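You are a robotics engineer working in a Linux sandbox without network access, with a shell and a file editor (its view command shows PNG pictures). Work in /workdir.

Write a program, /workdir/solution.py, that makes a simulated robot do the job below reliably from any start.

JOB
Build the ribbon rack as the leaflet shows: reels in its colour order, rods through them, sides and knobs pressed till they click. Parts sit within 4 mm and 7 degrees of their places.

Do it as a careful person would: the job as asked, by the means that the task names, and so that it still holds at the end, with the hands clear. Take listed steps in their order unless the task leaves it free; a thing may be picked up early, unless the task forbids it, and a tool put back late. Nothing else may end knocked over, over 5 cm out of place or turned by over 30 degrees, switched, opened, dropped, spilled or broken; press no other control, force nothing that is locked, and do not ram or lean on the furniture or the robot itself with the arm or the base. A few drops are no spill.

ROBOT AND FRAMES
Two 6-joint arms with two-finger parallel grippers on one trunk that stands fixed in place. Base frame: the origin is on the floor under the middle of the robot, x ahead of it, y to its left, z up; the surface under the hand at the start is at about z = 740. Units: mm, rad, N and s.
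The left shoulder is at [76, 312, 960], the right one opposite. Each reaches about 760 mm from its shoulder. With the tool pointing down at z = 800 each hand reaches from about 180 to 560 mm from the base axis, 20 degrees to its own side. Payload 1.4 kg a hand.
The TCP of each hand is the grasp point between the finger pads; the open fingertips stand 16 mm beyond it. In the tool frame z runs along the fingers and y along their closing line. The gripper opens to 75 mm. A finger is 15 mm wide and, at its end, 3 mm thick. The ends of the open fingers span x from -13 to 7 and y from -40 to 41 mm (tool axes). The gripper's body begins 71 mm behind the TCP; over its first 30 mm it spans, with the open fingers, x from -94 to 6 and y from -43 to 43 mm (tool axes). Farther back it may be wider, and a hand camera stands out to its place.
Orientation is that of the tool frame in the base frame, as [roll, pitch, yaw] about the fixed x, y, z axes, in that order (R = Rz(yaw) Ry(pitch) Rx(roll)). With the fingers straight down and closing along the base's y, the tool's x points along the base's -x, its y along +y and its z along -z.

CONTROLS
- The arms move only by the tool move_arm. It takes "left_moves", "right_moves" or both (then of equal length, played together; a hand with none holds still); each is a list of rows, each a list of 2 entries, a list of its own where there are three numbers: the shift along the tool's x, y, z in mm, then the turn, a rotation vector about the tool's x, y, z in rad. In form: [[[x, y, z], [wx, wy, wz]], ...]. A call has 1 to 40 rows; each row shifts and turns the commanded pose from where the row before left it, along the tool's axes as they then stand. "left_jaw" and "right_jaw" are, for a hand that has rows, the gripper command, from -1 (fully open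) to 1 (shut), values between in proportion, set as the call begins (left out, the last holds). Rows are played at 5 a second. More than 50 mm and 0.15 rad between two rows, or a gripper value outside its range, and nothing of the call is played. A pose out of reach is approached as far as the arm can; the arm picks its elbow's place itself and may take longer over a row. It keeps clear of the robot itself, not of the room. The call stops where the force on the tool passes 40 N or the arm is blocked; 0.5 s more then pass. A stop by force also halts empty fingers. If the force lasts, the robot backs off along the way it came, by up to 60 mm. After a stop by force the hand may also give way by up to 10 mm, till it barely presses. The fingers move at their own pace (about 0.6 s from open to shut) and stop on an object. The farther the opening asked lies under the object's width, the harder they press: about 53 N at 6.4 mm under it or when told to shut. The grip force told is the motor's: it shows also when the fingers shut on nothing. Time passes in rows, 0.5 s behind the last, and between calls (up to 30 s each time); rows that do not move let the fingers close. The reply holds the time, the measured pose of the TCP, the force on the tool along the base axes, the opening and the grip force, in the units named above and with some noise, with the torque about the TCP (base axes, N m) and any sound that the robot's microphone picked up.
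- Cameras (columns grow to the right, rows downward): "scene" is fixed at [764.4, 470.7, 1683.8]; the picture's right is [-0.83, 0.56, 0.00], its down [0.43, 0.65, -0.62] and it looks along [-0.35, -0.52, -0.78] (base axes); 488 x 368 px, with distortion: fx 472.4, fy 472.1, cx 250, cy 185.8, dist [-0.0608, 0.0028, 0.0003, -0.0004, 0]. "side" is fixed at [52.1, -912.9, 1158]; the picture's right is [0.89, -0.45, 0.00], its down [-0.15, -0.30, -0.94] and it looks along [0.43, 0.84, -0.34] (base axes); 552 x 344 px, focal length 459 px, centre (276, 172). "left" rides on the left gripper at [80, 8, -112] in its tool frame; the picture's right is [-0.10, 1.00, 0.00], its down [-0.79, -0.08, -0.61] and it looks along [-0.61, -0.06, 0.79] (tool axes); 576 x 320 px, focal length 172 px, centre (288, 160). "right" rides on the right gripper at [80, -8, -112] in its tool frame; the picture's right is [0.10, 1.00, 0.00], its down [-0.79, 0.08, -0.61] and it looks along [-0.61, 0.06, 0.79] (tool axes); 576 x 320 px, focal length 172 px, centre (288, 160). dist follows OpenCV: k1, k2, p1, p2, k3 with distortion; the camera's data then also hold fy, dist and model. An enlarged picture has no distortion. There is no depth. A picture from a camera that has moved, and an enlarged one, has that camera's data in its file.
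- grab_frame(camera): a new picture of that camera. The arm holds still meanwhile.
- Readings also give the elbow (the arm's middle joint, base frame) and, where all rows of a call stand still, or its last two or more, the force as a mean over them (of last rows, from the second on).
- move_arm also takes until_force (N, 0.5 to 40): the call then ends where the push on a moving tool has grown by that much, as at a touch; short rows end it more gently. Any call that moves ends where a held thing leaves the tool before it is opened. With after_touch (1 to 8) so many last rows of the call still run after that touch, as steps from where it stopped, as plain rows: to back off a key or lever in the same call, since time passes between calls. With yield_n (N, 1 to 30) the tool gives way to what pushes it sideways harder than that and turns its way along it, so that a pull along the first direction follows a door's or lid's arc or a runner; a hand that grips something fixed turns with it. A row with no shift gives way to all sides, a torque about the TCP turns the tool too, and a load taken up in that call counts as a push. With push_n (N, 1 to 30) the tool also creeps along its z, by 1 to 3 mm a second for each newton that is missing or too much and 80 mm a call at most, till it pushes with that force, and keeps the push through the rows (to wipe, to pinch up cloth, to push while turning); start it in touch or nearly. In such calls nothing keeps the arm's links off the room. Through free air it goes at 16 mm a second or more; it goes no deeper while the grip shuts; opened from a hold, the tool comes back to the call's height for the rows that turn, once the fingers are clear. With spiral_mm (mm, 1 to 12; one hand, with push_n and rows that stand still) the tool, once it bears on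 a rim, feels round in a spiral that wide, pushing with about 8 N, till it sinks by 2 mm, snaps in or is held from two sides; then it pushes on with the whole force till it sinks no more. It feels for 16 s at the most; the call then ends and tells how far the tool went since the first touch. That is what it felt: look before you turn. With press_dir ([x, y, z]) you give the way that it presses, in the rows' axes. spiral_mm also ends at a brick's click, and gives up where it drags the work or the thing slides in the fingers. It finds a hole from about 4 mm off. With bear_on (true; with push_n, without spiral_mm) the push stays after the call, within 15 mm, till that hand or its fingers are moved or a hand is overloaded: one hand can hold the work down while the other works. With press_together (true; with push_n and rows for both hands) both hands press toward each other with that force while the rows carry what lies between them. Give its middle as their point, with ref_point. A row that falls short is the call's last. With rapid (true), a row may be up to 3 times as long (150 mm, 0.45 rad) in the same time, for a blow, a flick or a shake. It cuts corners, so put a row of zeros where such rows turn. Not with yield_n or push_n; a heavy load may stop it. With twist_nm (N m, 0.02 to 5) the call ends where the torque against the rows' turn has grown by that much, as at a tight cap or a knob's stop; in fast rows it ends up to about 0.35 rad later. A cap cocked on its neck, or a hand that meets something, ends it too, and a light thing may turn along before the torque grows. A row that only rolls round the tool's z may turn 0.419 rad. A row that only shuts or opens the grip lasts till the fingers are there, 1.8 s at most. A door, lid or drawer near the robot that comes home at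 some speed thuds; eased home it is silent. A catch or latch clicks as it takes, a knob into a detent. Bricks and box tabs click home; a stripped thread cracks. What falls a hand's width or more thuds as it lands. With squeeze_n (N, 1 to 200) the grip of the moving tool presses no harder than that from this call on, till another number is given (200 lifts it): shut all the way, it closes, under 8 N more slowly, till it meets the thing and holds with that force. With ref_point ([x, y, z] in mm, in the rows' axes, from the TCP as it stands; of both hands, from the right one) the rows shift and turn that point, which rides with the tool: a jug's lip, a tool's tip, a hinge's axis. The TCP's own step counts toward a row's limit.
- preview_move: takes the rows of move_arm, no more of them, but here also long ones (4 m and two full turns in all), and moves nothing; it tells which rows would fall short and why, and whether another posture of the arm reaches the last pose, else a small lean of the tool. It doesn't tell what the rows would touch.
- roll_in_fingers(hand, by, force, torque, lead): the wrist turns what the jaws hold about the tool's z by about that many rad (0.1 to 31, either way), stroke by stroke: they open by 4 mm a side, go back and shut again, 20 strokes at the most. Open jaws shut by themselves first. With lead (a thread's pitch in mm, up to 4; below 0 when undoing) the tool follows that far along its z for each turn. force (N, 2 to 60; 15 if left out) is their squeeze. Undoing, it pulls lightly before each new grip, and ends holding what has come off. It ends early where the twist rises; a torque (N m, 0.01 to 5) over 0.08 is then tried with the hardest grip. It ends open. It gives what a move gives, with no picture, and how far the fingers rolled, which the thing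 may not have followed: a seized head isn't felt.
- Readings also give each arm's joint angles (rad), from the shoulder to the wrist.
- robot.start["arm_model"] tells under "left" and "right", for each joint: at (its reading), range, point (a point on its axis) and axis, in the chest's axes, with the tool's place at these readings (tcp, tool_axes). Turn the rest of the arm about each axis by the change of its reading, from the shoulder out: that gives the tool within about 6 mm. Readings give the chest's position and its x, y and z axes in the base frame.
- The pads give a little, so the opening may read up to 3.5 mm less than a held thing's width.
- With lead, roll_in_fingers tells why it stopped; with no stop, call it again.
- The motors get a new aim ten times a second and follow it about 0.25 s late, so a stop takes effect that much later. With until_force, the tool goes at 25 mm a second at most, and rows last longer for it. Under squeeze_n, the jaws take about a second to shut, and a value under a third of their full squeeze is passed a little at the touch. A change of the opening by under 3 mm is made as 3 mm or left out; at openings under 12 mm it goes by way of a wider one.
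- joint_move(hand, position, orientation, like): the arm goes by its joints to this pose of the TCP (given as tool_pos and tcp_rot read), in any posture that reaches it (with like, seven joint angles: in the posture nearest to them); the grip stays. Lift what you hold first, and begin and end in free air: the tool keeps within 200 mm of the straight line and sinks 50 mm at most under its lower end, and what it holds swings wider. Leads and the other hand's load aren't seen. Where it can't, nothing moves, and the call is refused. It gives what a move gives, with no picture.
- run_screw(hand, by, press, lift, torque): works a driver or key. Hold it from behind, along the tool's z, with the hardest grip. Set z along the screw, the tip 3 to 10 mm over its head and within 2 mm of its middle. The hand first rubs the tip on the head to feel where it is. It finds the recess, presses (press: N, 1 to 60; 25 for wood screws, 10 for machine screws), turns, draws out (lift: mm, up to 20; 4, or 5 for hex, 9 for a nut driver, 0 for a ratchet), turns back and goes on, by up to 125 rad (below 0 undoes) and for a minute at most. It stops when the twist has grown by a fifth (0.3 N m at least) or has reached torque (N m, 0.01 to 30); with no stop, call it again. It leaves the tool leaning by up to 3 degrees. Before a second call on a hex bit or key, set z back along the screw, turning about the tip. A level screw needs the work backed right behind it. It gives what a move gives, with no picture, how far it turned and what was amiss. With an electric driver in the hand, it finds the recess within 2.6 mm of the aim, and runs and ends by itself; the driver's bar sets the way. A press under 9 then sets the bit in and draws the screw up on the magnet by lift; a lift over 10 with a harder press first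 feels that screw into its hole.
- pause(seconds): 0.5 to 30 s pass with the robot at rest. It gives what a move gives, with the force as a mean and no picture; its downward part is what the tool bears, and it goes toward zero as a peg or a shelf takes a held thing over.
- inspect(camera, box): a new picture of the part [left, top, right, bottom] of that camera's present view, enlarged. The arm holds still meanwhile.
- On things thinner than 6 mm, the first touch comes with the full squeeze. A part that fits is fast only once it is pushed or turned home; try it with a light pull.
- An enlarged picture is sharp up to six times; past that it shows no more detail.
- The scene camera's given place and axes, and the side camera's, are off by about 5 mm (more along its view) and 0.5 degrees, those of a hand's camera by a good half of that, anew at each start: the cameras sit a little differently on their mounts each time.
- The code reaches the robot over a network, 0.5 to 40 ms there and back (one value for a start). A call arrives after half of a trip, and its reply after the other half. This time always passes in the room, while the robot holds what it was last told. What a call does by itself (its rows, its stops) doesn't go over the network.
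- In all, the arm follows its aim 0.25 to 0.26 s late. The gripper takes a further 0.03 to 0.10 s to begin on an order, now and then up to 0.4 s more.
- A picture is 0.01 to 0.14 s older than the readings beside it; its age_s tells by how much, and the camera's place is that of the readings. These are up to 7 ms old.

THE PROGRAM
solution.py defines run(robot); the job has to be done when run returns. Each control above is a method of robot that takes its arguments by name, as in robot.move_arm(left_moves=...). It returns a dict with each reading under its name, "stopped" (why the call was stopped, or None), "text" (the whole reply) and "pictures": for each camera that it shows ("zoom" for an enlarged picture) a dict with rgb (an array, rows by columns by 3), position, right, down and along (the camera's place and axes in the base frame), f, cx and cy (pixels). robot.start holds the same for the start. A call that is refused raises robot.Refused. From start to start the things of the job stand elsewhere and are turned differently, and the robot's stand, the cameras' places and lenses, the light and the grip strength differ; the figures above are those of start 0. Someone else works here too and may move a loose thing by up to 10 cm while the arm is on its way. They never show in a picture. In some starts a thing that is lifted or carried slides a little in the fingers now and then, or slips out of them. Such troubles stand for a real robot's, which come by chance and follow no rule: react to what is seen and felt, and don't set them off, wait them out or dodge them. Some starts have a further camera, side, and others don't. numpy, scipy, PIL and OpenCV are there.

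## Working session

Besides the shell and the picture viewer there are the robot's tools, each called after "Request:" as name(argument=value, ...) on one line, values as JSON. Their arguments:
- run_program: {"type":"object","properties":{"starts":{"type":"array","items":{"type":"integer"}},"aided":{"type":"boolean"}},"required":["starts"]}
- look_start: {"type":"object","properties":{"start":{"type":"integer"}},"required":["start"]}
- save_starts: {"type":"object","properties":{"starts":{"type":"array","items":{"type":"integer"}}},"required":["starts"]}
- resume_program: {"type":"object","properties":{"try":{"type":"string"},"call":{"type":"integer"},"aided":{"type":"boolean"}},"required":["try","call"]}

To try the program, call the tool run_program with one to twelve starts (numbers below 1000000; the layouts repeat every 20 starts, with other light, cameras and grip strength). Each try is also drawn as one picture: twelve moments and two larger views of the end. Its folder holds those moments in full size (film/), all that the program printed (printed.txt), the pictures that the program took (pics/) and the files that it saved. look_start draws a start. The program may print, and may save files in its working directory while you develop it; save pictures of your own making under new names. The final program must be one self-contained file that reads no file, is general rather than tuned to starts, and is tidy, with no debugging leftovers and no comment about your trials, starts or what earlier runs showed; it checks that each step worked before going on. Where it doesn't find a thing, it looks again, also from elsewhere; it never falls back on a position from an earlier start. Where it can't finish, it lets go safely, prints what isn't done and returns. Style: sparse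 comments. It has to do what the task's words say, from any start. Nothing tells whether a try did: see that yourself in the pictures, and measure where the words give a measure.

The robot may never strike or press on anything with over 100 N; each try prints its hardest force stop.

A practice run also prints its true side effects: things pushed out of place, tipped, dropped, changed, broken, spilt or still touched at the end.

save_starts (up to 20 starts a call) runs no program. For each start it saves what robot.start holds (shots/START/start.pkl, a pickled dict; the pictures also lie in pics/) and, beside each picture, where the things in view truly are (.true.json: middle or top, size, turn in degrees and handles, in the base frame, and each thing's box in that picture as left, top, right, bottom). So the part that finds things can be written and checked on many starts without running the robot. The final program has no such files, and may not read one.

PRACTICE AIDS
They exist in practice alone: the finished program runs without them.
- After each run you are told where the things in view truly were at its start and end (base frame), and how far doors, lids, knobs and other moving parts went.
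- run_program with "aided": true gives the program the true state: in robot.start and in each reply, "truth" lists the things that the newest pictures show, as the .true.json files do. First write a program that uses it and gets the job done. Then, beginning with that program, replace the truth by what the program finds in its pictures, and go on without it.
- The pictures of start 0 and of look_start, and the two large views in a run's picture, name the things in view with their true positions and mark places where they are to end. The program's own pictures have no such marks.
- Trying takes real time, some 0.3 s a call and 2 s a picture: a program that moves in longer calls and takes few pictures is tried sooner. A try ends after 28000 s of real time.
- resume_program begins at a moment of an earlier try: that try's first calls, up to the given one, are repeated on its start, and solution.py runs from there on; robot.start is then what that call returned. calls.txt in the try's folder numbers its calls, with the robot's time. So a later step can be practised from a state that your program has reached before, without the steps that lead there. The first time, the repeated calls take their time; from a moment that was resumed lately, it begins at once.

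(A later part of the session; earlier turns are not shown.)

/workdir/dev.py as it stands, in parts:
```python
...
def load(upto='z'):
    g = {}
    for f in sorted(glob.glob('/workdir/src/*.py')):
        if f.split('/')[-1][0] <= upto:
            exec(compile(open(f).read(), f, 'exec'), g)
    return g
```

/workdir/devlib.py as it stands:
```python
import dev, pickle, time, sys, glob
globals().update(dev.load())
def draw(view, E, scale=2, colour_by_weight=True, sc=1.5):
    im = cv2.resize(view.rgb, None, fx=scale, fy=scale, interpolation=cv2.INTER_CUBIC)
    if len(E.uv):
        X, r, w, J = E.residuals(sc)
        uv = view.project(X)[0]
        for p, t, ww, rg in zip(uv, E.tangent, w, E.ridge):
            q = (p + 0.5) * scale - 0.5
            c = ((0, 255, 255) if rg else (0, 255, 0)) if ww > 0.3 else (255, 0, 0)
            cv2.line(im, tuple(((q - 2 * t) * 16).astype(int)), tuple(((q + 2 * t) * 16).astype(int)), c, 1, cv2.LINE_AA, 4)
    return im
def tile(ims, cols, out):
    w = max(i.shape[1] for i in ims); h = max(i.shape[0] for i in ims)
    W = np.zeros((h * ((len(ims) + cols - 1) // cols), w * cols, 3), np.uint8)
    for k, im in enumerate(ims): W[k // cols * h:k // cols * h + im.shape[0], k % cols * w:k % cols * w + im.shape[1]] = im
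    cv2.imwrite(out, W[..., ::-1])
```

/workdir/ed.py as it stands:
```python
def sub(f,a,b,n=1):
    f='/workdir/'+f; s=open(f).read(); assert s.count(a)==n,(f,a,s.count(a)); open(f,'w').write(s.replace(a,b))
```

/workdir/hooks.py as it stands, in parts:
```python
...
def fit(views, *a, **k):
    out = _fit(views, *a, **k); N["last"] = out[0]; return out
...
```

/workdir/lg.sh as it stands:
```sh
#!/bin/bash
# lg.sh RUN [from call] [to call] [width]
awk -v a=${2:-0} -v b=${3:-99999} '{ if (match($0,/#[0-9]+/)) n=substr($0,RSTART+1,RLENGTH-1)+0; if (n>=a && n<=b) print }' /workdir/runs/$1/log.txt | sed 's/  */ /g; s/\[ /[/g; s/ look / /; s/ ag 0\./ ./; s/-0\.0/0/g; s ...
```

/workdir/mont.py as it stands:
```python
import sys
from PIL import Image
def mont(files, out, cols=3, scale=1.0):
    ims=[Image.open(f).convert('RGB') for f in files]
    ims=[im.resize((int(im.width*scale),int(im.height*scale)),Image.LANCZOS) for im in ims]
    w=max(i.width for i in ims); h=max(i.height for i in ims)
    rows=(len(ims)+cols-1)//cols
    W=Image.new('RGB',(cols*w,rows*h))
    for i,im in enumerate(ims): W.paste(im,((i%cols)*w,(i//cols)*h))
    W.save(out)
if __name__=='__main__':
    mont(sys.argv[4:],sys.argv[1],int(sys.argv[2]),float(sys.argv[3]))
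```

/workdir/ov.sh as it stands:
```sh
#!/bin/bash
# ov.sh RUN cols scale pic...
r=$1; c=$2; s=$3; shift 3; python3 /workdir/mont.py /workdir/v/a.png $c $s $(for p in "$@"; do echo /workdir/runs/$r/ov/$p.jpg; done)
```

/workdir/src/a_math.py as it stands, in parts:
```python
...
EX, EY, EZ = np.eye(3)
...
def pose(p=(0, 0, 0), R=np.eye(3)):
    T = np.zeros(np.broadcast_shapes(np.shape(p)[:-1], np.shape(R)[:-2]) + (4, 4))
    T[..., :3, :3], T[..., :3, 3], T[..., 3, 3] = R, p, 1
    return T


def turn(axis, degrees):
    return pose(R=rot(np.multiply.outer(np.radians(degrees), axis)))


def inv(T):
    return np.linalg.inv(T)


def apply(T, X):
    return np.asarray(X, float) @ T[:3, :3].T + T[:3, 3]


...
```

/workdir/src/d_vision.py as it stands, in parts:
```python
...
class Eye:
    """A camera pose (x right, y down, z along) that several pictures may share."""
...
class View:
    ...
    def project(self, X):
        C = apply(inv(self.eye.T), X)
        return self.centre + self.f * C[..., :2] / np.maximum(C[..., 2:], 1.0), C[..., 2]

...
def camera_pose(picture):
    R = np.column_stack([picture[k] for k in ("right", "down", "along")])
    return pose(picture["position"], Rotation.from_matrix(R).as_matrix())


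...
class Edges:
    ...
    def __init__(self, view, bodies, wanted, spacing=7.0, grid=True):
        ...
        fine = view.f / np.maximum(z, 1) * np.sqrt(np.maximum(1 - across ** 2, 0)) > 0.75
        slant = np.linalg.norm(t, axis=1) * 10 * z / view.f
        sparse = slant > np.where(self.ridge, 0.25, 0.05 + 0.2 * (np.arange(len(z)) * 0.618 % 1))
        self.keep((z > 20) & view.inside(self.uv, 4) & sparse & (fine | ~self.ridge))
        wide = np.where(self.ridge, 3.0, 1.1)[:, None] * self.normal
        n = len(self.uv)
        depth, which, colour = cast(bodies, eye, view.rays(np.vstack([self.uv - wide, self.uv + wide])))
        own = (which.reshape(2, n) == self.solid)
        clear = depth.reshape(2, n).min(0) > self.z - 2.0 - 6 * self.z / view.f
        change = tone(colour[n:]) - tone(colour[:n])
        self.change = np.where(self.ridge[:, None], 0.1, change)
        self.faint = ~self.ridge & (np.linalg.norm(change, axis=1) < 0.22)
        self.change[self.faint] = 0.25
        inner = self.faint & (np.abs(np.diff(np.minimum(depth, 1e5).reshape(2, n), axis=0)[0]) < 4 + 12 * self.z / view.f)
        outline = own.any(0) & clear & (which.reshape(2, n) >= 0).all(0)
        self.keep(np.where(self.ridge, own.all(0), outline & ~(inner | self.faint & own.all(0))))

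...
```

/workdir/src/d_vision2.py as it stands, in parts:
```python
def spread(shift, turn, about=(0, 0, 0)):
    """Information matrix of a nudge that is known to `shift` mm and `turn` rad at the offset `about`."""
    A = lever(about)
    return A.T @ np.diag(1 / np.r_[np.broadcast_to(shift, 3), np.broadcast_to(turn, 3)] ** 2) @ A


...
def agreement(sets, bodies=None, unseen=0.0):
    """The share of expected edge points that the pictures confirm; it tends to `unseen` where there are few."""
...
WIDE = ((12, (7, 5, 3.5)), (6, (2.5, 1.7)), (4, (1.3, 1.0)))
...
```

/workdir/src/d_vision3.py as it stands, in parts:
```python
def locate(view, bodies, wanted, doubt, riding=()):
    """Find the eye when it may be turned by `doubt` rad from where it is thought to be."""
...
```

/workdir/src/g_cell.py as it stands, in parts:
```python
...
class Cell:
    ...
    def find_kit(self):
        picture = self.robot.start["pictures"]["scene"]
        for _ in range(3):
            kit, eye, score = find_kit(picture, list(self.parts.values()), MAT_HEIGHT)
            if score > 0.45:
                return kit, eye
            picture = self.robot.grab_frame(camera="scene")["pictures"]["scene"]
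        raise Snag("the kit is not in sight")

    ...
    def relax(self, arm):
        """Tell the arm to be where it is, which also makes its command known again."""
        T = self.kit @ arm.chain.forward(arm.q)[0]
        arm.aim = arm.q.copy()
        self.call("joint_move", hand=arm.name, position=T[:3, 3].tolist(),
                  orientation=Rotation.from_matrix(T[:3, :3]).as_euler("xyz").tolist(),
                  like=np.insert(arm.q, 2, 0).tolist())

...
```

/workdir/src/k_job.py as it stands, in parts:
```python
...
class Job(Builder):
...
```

```bash
cd /workdir && python3 - <<'P'
import pickle,glob,numpy as np
np.set_printoptions(suppress=True,precision=0,linewidth=200)
for f in sorted(glob.glob('shots/*/start.pkl'),key=lambda s:int(s.split('/')[1].replace('start',''))):
    s=pickle.load(open(f,'rb')); p=s['pictures']
    print(f.split('/')[1], np.array(p['scene']['position']), round(p['scene']['f']), p['scene']['rgb'].shape[:2], np.array(p['side']['position']) if 'side' in p else '', round(p['left']['f']))
P
```

```text
0 [ 764.  471. 1684.] 472 (368, 488) [  52. -913. 1158.] 172
1 [ 601. -645. 1589.] 331 (368, 488) [  49.  630. 1147.] 172
2 [ 617.  492. 1893.] 472 (368, 488) [ -529. -1441.  1526.] 172
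3 [ 579. -765. 1490.] 358 (368, 488) [ -159. -1184.  1262.] 172
4 [ 838. -684. 1393.] 401 (368, 488) [  -18. -1194.  1184.] 172
5 [ 586. -636. 1604.] 340 (368, 488) [   34. -1278.  1178.] 172
6 [ 831. -891. 1734.] 472 (368, 488) [ 266. -300. 1744.] 172
7 [ 721. -551. 1539.] 364 (368, 488) [ -205. -1169.  1156.] 172
8 [ 498.  457. 1554.] 415 (368, 488) [ -284. -1074.  1289.] 172
9 [  505. -1006.  1811.] 472 (368, 488) [   99. -1009.  1090.] 172
10 [ -88. -712. 1489.] 414 (368, 488) [ -166. -1277.  1167.] 172
11 [ 548. -720. 1528.] 354 (368, 488) [ -222. -1191.  1245.] 172
12 [-213.  302. 1362.] 472 (368, 488) [ -78. -844. 1111.] 172
13 [ 717. -701. 1487.] 366 (368, 488) [-988. 1328. 1635.] 172
14 [-118.  190. 1569.] 472 (368, 488) [ -70. -912. 1195.] 172
15 [ 644.  448. 1525.] 404 (368, 488) [-150. -779. 1123.] 172
16 [ 573. -688. 1570.] 345 (368, 488) [ -79. -840. 1224.] 172
17 [ 305. -640. 1619.] 354 (368, 488) [ -293. -1062.  1142.] 172
18 [ 539. -533. 1621.] 336 (368, 488) [  130. -1204.  1180.] 172
19 [  718. -1044.  1620.] 472 (368, 488) [ -64. -790. 1088.] 172
```

```bash
cd /workdir && grep -n "CHECKPOINT" runs/024_start28/log.txt | sed 's/ *CHECKPOINT//' | tr '\n' ';' | cut -c1-900; echo; ./lg.sh 024_start28 540 632 165; ls runs/024_start28/pics | tail -5; cat runs/024_start28/calls.txt | sed -n '600,603p' | cut -c1-200
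```

```text
10: ready call 23;31: pink reel call 45;50: purple reel call 65;68: before recover call 82;81: blue reel call 98;117: teal reel call 139;135: red reel call 160;154: orange reel call 186;195: yellow reel call 233;214: green reel call 253;244: left side call 289;275: right side call 326;312: left rod call 380;385: before recover call 481;415: right rod call 526;426: before recover call 539;463: right knob call 582;520: before recover call 647;527: before recover call 654;534: before recover call 661;539: before recover call 665;544: before recover call 669;549: before recover call 673;557: before recover call 677;562: before recover call 680;

#544 t905 install right knob
 #545 t905 pick right knob right cost 7.7 w22 z[0 0.7 -0.7] rest None
 #548 r p162 .66 d0.7 b0.87 | 0.90 [35.2 -200.2 10.8] r [-0.1 0.4]
 #550 r p163 .66 d0.7 b0.87 | 0.79 [35.2 -199.6 10.8] r [-0.1 0.1]
 #553 r p164 .57 d1 b0.86 | 0.81 [34.7 -199.3 10.5] r [0.6 -0.2] slip -0.6
 #555 l p165 .79 d1 b0.82
 #555 t916 set_knob right
 #557 r p166 .69 d0.6 b0.79 | 0.78 [-44.4 -123.4 67.8] r [0 0.2] slip 0
 #559 r p167 .72 d0.8 b0.76 | 0.54 [-45.2 -103.6 43.4] r [-0.5 0.1] slip 0.3
 #562 l p168 .74 d1.2 b0.73
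 #564 l p169 .66 d0.1 b0.68
 #567 r p170 .70 d0.3 b0.83 | 0.58 [-47.1 -102.1 41.9] r [-0.4 0.3] slip 0
 settle x2 miss [0 -1 0.5] [-0.2 -0.1 0.1]
 #570 r p171 .67 d0.4 b0.72 | 0.45 [-45.5 -96.9 45.2] r [-0.2 0.8] slip -0.1 err [1.1 -1.9 -0.2]
 #572 r p172 .69 d0.3 b0.72 | 0.59 [-45.4 -86.9 45.8] r [0.4 0.7] slip -0.3
 #574 r p173 .68 d0.6 b0.70 | 0.59 [-44.2 -78.7 44.6] r [-0.7 0.6] slip 0.4
 #574 t944 press
 push right F [8.4 -12.9 -3.5] at [-43.8 -87.2 57.4] left F [-4.1 13.3 3.8] at [-44.9 81.1 56.7]
 #576 move_arm heard: snap
 push right F [7.4 -16.4 -2.9] at [-44.1 -84.8 58] left F [-4.2 20 4.3] at [-45.1 79.4 57.7]
 push right F [2 -2.7 -0.6] at [-44.1 -85.8 57.4] left F [3.8 -0.4 0.4] at [-45.7 81.6 56.3]
 push right F [1 -1.1 0.3] at [-43.9 -86.4 57.4] left F [3.5 -1 1] at [-45.7 81.6 56.3]
#582 t956 install left knob
 #583 t956 pick left knob left cost 9.1 w22 z[0 -0.3 -1] rest [-45 191.2]
 #587 l p174 .72 d0.9 b0.62 | 0.93 [35.1 199.5 10.8] r [-0.1 -0.2]
 #589 l p175 .69 d0.5 b0.56 | 0.82 [35.1 199.8 10.8] r [-0.1 0.2]
 settle x3 miss [-0.6 1.1 -0.7] [-0.1 0.2 0.4]
 #595 l p176 .68 d0.7 b0.44 | 0.76 [37.1 199.7 10.6] r [1.2 0.7] slip 1.4
 #596 t983 put_down left
 #598 l p177 .72 d0.6 b0.75 | 0.76 [-46.2 191.7 38.5] r [-0.7 -44.8] slip -1
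 #600 l p178 .73 d0.3 b0.67 | 0.78 [-47.5 193.2 20.2] r [-0.9 -45.4] slip -0.8
 settle x1 miss [0.6 -0.6 -1.1] [-0.2 0 -0.2]
 #603 l p179 .72 d0.3 b0.59 | 0.78 [-45.2 192.4 10.4] r [-0.6 -44.8] slip -0.6
 #606 l p180 .75 d1.2 b0.94 | 0.87 [-45.2 191.7 10.7] r [-0.9 -45.2]
 #606 t996 pick left knob right cost 5.1 w22 z[0.5 0.5 -0.7] rest None
 #610 r p181 .70 d2 b0.58 | 0.86 [-45.5 192 10.6] r [-1 -45]
 #612 r p182 .63 d1.3 b0.60 | 0.83 [-44.5 192.4 10.2] r [-0.3 -44.9]
 settle x3 miss [-0.9 -0.1 -0.1] [0.4 0 -0.1]
 #618 r p183 .62 d1.1 b0.60 | 0.78 [-45 194 10] r [0.4 -44.9] slip -0.7
 #620 l p184 .85 d0.8 b0.80
 #620 t1026 set_knob right
 #622 r p185 .68 d1.5 b0.93 | 0.24 [42.8 -122.6 68.7] r [1 -0.4] slip -0.2 err [0.7 0.7 -2.7]
 #622 t1035 find_in_hand right
 refit 0.38 [45.1 -124.1 66.8] [2.4 -0.4] 1 views
 #624 r p186 .69 d0.7 b0.91 | 0.26 [43.2 -122.8 69] r [1 -0.4] slip -0.2 err [1.2 -0.2 -3]
 #626 r p187 .68 d0.8 b0.76 | 0.18 [43.9 -105.8 44.3] r [0 0.1] slip -0.2 err [0.1 0.2 -2.3]
 #626 t1038 find_in_hand right
 refit 0.33 [45.3 -102.7 39.8] [-8.3 0.1] 1 views
 #628 r p188 .69 d0.1 b0.75 | 0.18 [43.7 -106 44.1] r [-0.2 0.1] slip 0 err [0.1 0.2 -2.1]
 #631 l p189 .72 d0.9 b0.63
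715_scene.png
719_scene.json
719_scene.png
723_scene.json
723_scene.png
600 987.4 s grab_frame
601 989.9 s move_arm
602 991.7 s move_arm
603 991.7 s grab_frame
```

```bash
cd /workdir && ./ov.sh 024_start38 2 0.62 121 121b 122 122b
```

```text
(no output)
```

View /workdir/v/a.png

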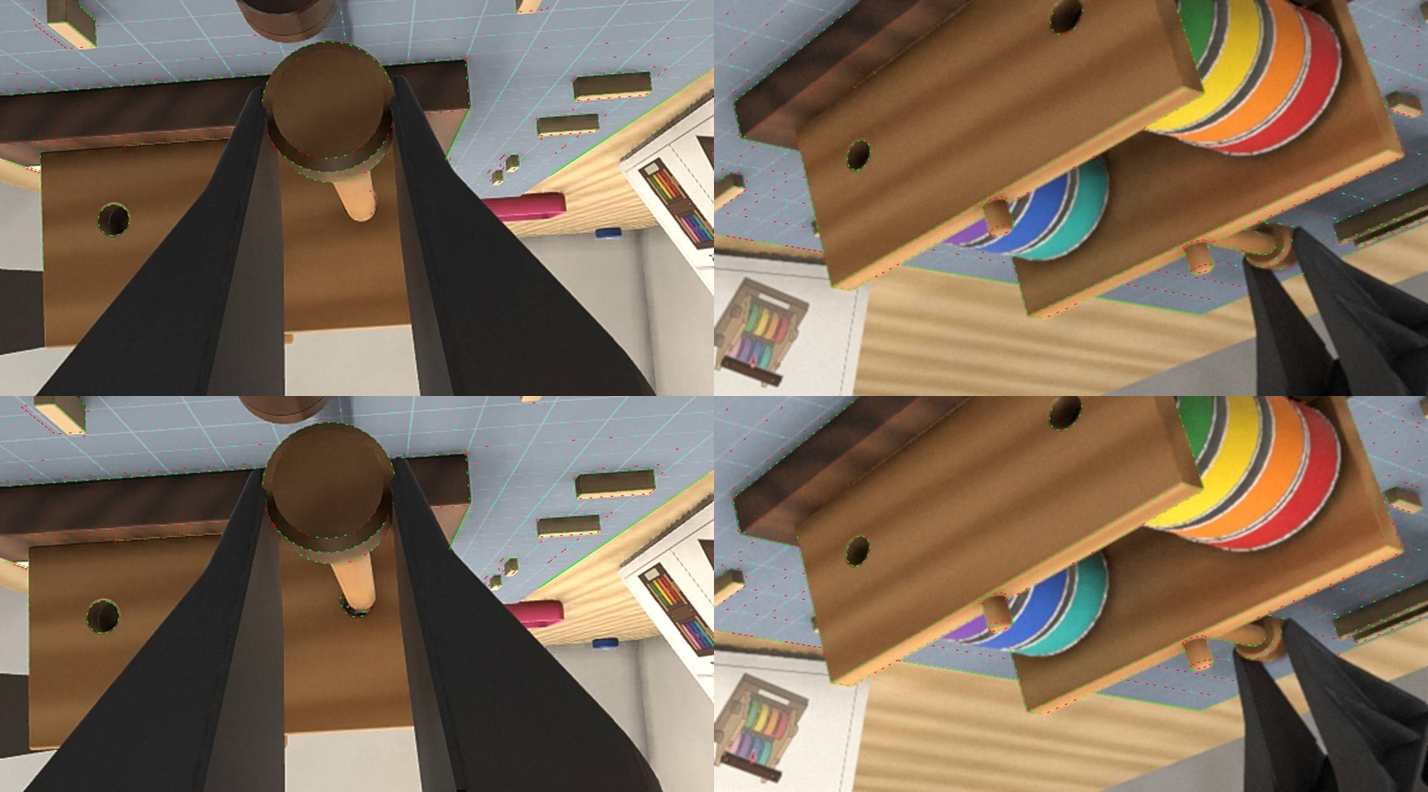

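```bash
cd /workdir && cat dev.py; ls runs/024_start38/ck_* | tr '\n' ' '; ls runs/024_start38/pics | grep "^40[0-9]" | tr '\n' ' '; cat runs/024_start38/pics/401_*.json | cut -c1-600; grep -n "^40[0-9] " runs/024_start38/calls.txt | head -5; ls runs/024_start38
```

```text
import glob, pickle, sys, time
def load(upto='z'):
    g = {}
    for f in sorted(glob.glob('/workdir/src/*.py')):
        if f.split('/')[-1][0] <= upto:
            exec(compile(open(f).read(), f, 'exec'), g)
    return g
runs/024_start38/ck_110.pkl runs/024_start38/ck_131.pkl runs/024_start38/ck_151.pkl runs/024_start38/ck_172.pkl runs/024_start38/ck_192.pkl runs/024_start38/ck_207.pkl runs/024_start38/ck_225.pkl runs/024_start38/ck_240.pkl runs/024_start38/ck_262.pkl runs/024_start38/ck_309.pkl runs/024_start38/ck_339.pkl runs/024_start38/ck_375.pkl runs/024_start38/ck_489.pkl runs/024_start38/ck_511.pkl runs/024_start38/ck_514.pkl runs/024_start38/ck_517.pkl runs/024_start38/ck_520.pkl runs/024_start38/ck_523.pkl runs/024_start38/ck_55.pkl runs/024_start38/ck_76.pkl runs/024_start38/ck_96.pkl runs/024_start38/ck_start.pkl 400_right.json 400_right.png 401_zoom.json 401_zoom.png 403_right.json 403_right.png 404_zoom.json 404_zoom.png {"position": [143.7, 471.3, 1027.1], "right": [0.3004, 0.8644, -0.4031], "down": [0.3718, 0.283, 0.8842], "along": [0.8784, -0.4154, -0.2364], "f": 1017.1, "cx": 922.1, "cy": 657.8, "age_s": 0.08}
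400:400 699.0 s move_arm
401:401 699.0 s inspect
402:402 699.7 s inspect
403:403 702.9 s move_arm
404:404 702.9 s inspect
calls.txt
ck_110.pkl
ck_131.pkl
ck_151.pkl
ck_172.pkl
ck_192.pkl
ck_207.pkl
ck_225.pkl
ck_240.pkl
ck_262.pkl
ck_309.pkl
ck_339.pkl
ck_375.pkl
ck_489.pkl
ck_511.pkl
ck_514.pkl
ck_517.pkl
ck_520.pkl
ck_523.pkl
ck_55.pkl
ck_76.pkl
ck_96.pkl
ck_start.pkl
film
film.png
log.txt
ov
pics
printed.txt
solution.py
```

```bash
cd /workdir && df -h . | tail -1 && cat > rl.py <<'P'
from devlib import *
import json
np.set_printoptions(suppress=True, linewidth=200, precision=1, floatmode="fixed")
def pic(path):
    d = json.load(open(path + '.json')); d['rgb'] = cv2.imread(path + '.png')[..., ::-1]; return d
def listing(run):
    return sorted(f[:-5] for f in glob.glob('/workdir/runs/%s/pics/*.json' % run))
class Fake:
    class Refused(Exception): pass
    def __init__(self, start): self.start = start
def job_at(run, call):
    run = '/workdir/runs/' + run
    state = pickle.load(open("%s/ck_%d.pkl" % (run, call), "rb")); robot = Fake(pickle.load(open(run + "/ck_start.pkl", "rb")))
    job = Job(robot); job.scene.T = state["scene"]
    for n, T in state["parts"].items(): job.parts[n].T = T
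    for a, s in zip(job.arms, state["arms"]): vars(a).update(s, load=s["load"] and job.parts[s["load"]])
    for k, v in state["lists"].items(): setattr(job, k, type(getattr(job, k))(job.parts[n] for n in v))
    return job
P
cat > t23.py <<'P'
from rl import *
job = job_at('024_start38', 375)
for f in listing('024_start38'):
    d = json.load(open(f + '.json')); p = apply(inv(job.kit), d['position'])
    if 330 < p[1] < 400 and p[2] < 120 and 'zoom' in f: print(f[-8:], p, round(d['f']))
P
python3 t23.py | head -12
```

```text
/dev/vda        252G  2.5G   79G   4% /
247_zoom [114.9 339.4 106.9] 343
432_zoom [ 45.8 375.5  72.9] 686
437_zoom [ 42.7 366.2  70.0] 686
440_zoom [ 42.2 356.5  75.1] 686
443_zoom [ 36.4 351.1  78.7] 343
446_zoom [ 39.8 356.7  79.2] 343
449_zoom [ 43.1 356.8  79.2] 343
452_zoom [ 41.6 356.5  77.6] 343
455_zoom [ 41.9 355.7  78.3] 343
458_zoom [ 44.3 355.0  80.1] 343
461_zoom [ 42.1 354.0  77.5] 343
465_zoom [ 45.9 352.8  78.6] 343
```

```bash
cd /workdir && python3 - <<'P'
from ed import sub
sub('src/d_vision.py', """        clear = depth.reshape(2, n).min(0) > self.z - 2.0 - 6 * self.z / view.f
""", """        clear = ((depth.reshape(2, n) > self.z - 2.0 - 6 * self.z / view.f) | (own & ~own.all(0))).all(0)
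""")
P
cat > t23.py <<'P'
from rl import *
job = job_at('024_start38', 375); arm = job.arms[0]; rod = job.parts['left rod']; ims = []
for n, head in ((432, (47.4, 229.3, 45.9)), (437, (44.7, 220, 45.5)), (440, (44.9, 212.1, 44.1)), (446, (43.1, 215, 42.8))):
    p = pic('/workdir/runs/024_start38/pics/%d_zoom' % n)
    eye = Eye(inv(job.kit) @ camera_pose(p)); view = View(p, eye)
    rod.T = pose(head); anchors = [b for b in job.parts.values() if b is not rod]
    s = locate(view, anchors, anchors, 0.1)
    hand = arm.hand(eye.T @ inv(arm.mount), 21.8)
    bodies = list(job.parts.values()) + hand
    fit([view], bodies, anchors, {eye: spread(5, 0.03)}, WIDE, dict.fromkeys(hand, eye))
    for tilt in (-2, -1, 0, 1, 2):
        rod.T = pose(head) @ turn(EX, tilt)
        sets, C = fit([view], bodies, [rod], {rod: spread(1, (0.05, 0.05, 0.015))}, WIDE)
        print(n, round(s, 2), tilt, rod.at, apply(rod.T, (0, -148, 0)), round(agreement(sets), 2), np.bincount(sets[0].solid - sets[0].solid.min()), sets[0].faint.sum())
    im = draw(view, sets[0], 4); u, v = (view.project(apply(rod.T, (0, -60, 0)))[0] * 4).astype(int); ims.append(im[max(v - 330, 0):v + 170, u - 200:u + 200])
tile(ims, 4, 'v/a.png')
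P
python3 t23.py
```

```text
432 0.63 -2 [ 47.2 229.8  46.4] [47.6 81.8 46.3] 0.7 [69 10 34] 32
432 0.63 -1 [ 47.2 229.8  46.4] [47.6 81.8 46.3] 0.7 [69 10 34] 32
432 0.63 0 [ 47.2 229.8  46.4] [47.6 81.8 46.3] 0.7 [69 10 34] 32
432 0.63 1 [ 47.2 229.8  46.4] [47.6 81.8 46.3] 0.7 [69 10 34] 32
432 0.63 2 [ 47.2 229.8  46.4] [47.6 81.8 46.3] 0.7 [69 10 34] 32
437 0.64 -2 [ 44.2 220.2  45.6] [45.4 72.2 47.8] 0.73 [69 10 34] 28
437 0.64 -1 [ 44.2 220.2  45.6] [45.4 72.2 47.8] 0.73 [69 10 34] 28
437 0.64 0 [ 44.2 220.2  45.6] [45.4 72.2 47.8] 0.73 [69 10 34] 28
437 0.64 1 [ 44.2 220.2  45.6] [45.4 72.2 47.8] 0.73 [69 10 34] 28
437 0.64 2 [ 44.2 220.2  45.6] [45.4 72.2 47.8] 0.73 [69 10 34] 28
440 0.64 -2 [ 44.3 212.0  44.3] [46.5 64.0 44.4] 0.69 [70 11 40] 30
440 0.64 -1 [ 44.3 212.0  44.3] [46.5 64.0 44.5] 0.68 [70 11 40] 29
440 0.64 0 [ 44.3 212.0  44.3] [46.5 64.0 44.3] 0.69 [70 11 40] 30
440 0.64 1 [ 44.3 212.0  44.3] [46.5 64.0 44.2] 0.68 [70 11 40] 30
440 0.64 2 [ 44.3 212.0  44.3] [46.5 64.0 44.2] 0.7 [70 11 40] 30
446 0.66 -2 [ 43.0 214.7  43.6] [45.6 66.9 49.4] 0.72 [37  3 42] 5
446 0.66 -1 [ 43.0 214.7  43.6] [45.6 66.9 49.4] 0.72 [37  3 42] 5
446 0.66 0 [ 43.0 214.7  43.6] [45.6 66.9 49.3] 0.7 [37  3 40] 5
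446 0.66 1 [ 43.0 214.7  43.6] [45.6 66.9 48.8] 0.68 [37  3 36] 5
446 0.66 2 [ 43.0 214.7  43.5] [45.3 66.8 47.6] 0.62 [37  3 33] 5
```

View /workdir/v/a.png

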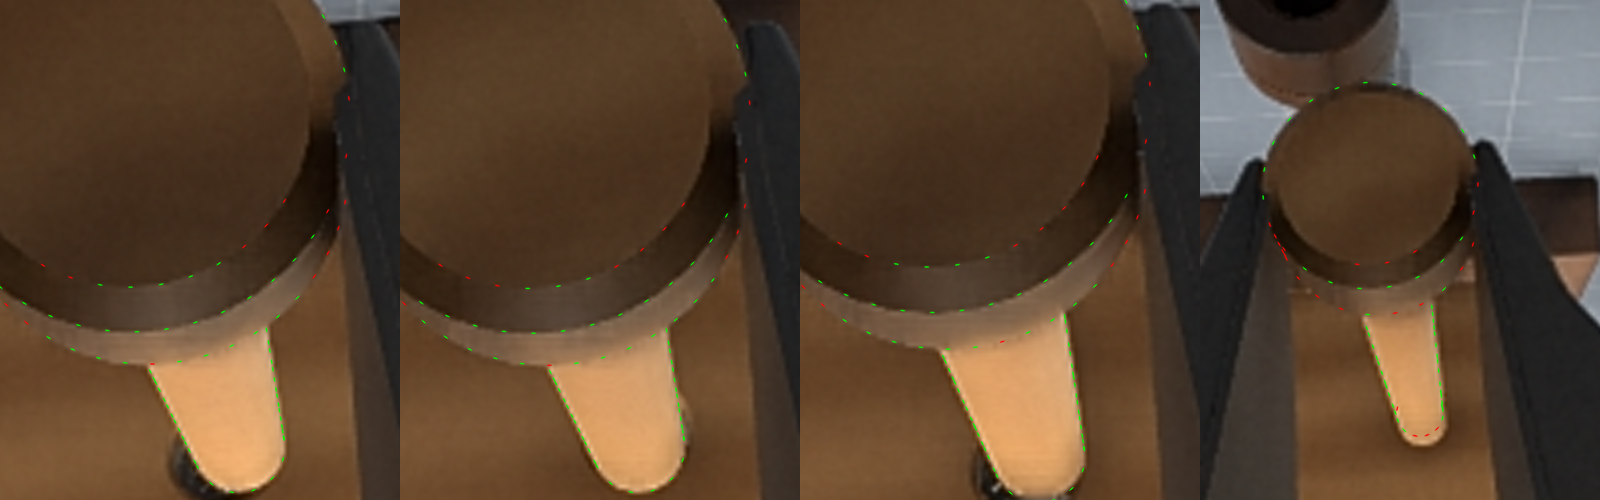

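```bash
cd /workdir && for r in 024_start20 024_start28 024_start37 024_start38; do echo == $r; awk '/set_side/{p=1} /CHECKPOINT/{p=0} p' runs/$r/log.txt | sed 's/  */ /g; s/\[ /[/g; s/-0\.0/0/g; s/\.0\b//g' | grep -v "glide\|push\|TRUTH\|jaws" | awk '/set_side/{printf "\n%s %s:", $1,$4} /look/{sub(/.*\| 0\./,"");sub(/ slip.*/,""); sub(/ r \[[^ ]* /," ");sub(/ [^ ]*\]$/,""); printf " %s;", $0} /SNAG/{printf " SNAG"} /snap/{printf " snap"}' | cut -c1-420; done
```

```text
== 024_start20

#248 left: 71 [-3.4 69.1 103] -0.1; 64 [1.6 66.1 39.9] -6.6; 62 [0.1 59.9 39.7] -7; 66 [-0.7 60.1 36.1] -6.6; 64 [2.3 59.8 41.3] -7.1; 65 [-0.8 60.4 28.2] -6.3; 63 [-1.3 61 28.6] -8; 60 [-0.3 60.9 21] -0.1; snap
#292 right: 73 [-2.4 -64.2 100.3] 1.5; 75 [-2.1 -65.6 43.5] -6.5; 78 [-0.7 -60.2 36.8] -6.1; 78 [-0.3 -60.6 28.9] -6.6; 78 [-1.5 -61 29.1] -8; 80 [0.5 -61.4 19.4] -0.5; snap
== 024_start28

#265 left: 75 [-3.8 68 99.5] 1; 65 [0.2 66.3 35.1] -6; 63 [0.7 60.6 39.4] -6.9; 67 [-0.5 60.5 31.7] -6.6; 63 [-1.3 61 28.2] -7.7; 68 [0.3 60.9 22.7] -0.8; snap
#302 right: 58 [-0.9 -67.3 97.7] -0.4; 66 [-1.5 -65.3 41.6] -6.7; 68 [-3.1 -59.6 37.6] -6; 72 [0.3 -60.2 29] -6.6; 75 [-1.6 -60.8 28.6] -7.8; 80 [-0.2 -60.9 19.5] -0.5; snap
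== 024_start37

#390 left: 84 [-6.2 69.7 100.5] 1.3; 68 [-3.5 69.9 34.6] -5.3; 66 [2 56.4 43.9] -7.3; 58 [4.1 54.2 43.2] -6.4; 62 [2.3 55.4 43.4] -6.5; 59 [2.5 55 43.9] -7.6; 61 [3.5 56.1 43.9] -7.1; 57 [4.3 56.1 43.8] -7.3; 60 [3.5 55 43.7] -6.7; 58 [3.7 54.8 44.3] -7.9; SNAG
#430 left: 75 [0.4 65.5 111.3] 0.1; 67 [3.7 66.1 44.9] -7.1; 63 [1.2 60.2 38.2] -6.7; 67 [0.8 60.4 28.8] -6.5; 68 [0.5 60.9 28.3] -7.8; 63 [0.5 60.8 19.6] -0.2; snap
#467 right: 30 [-5.8 -66.3 96.9] 1.9; 36 [-7.6 -65.8 44.7] -6.3; 38 [4 -62.3 44.6] -6.9; 26 [9.7 -61.8 42.2] -9.5; 50 [1.1 -62.5 33.8] -2.3; 50 [-1.8 -60.1 33.4] -5.8; 62 [1.7 -60.2 30.3] -7.4; 75 [0.4 -60.8 27.9] -7.6; 71 [6 -60.9 29.8] -1.7; SNAG
#501 right: 68 [-2.3 -66.8 100.1] 0.8; 69 [2.9 -63.9 42] -7.1; 68 [-2.2 -60 34.3] -6; 77 [0.9 -60.5 27.7] -6.8; 72 [-1.4 -60.9 28.9] -7.6; 73 [0.3 -61 19.4] -0.4; snap
== 024_start38

#275 left: 68 [0 65.3 106.4] -0.2; 71 [0.4 66.3 38.6] -6.3; 76 [1.5 59.9 40.5] -7; 78 [-0.2 60.5 33] -5.4; 76 [3.3 60.1 40.2] -7.1; 75 [-0.5 60.6 34.3] -6.4; 76 [2.2 60.5 39.9] -6.7; 76 [-0.1 60.9 32.9] -5.4; 76 [3 60.2 40] -7; 77 [-0.2 60.7 34] -6.1; SNAG
#315 left: 76 [2.3 66.3 108.1] -0.5; 72 [1.6 64.5 42] -6.9; 75 [1.3 60.1 40.3] -6.7; 75 [-0.8 61 32.1] -4.8; 70 [-1.1 61.4 28.9] -8; 73 [0.8 61.3 19.6] 0; snap
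#351 right: 79 [-4 -67.6 97.9] 1.9; 66 [-0.8 -65.4 42.1] -6.3; 74 [-0.2 -59.6 39] -6.7; 74 [-0.2 -60.2 29.4] -6.8; 68 [-2 -60.9 27.9] -7.9; 74 [0.2 -60.8 19.7] -0.4; snap
```

```bash
cd /workdir && python3 - <<'P'
import cv2, numpy as np
ims=[]
for n,z in (('166',1),('167',2),('185',1),('187',2)):
    im=cv2.imread('/workdir/runs/024_start28/ov/%s.jpg'%n); h,w=im.shape[:2]
    s=70*z; c=im[h//2-s-10*z:h//2+s-10*z, w//2-s:w//2+s]; ims.append(cv2.resize((255*(c/255.)**0.6).astype(np.uint8),(380,380),interpolation=cv2.INTER_CUBIC))
cv2.imwrite('/workdir/v/a.png',np.hstack(ims))
P
```

```text
(no output)
```

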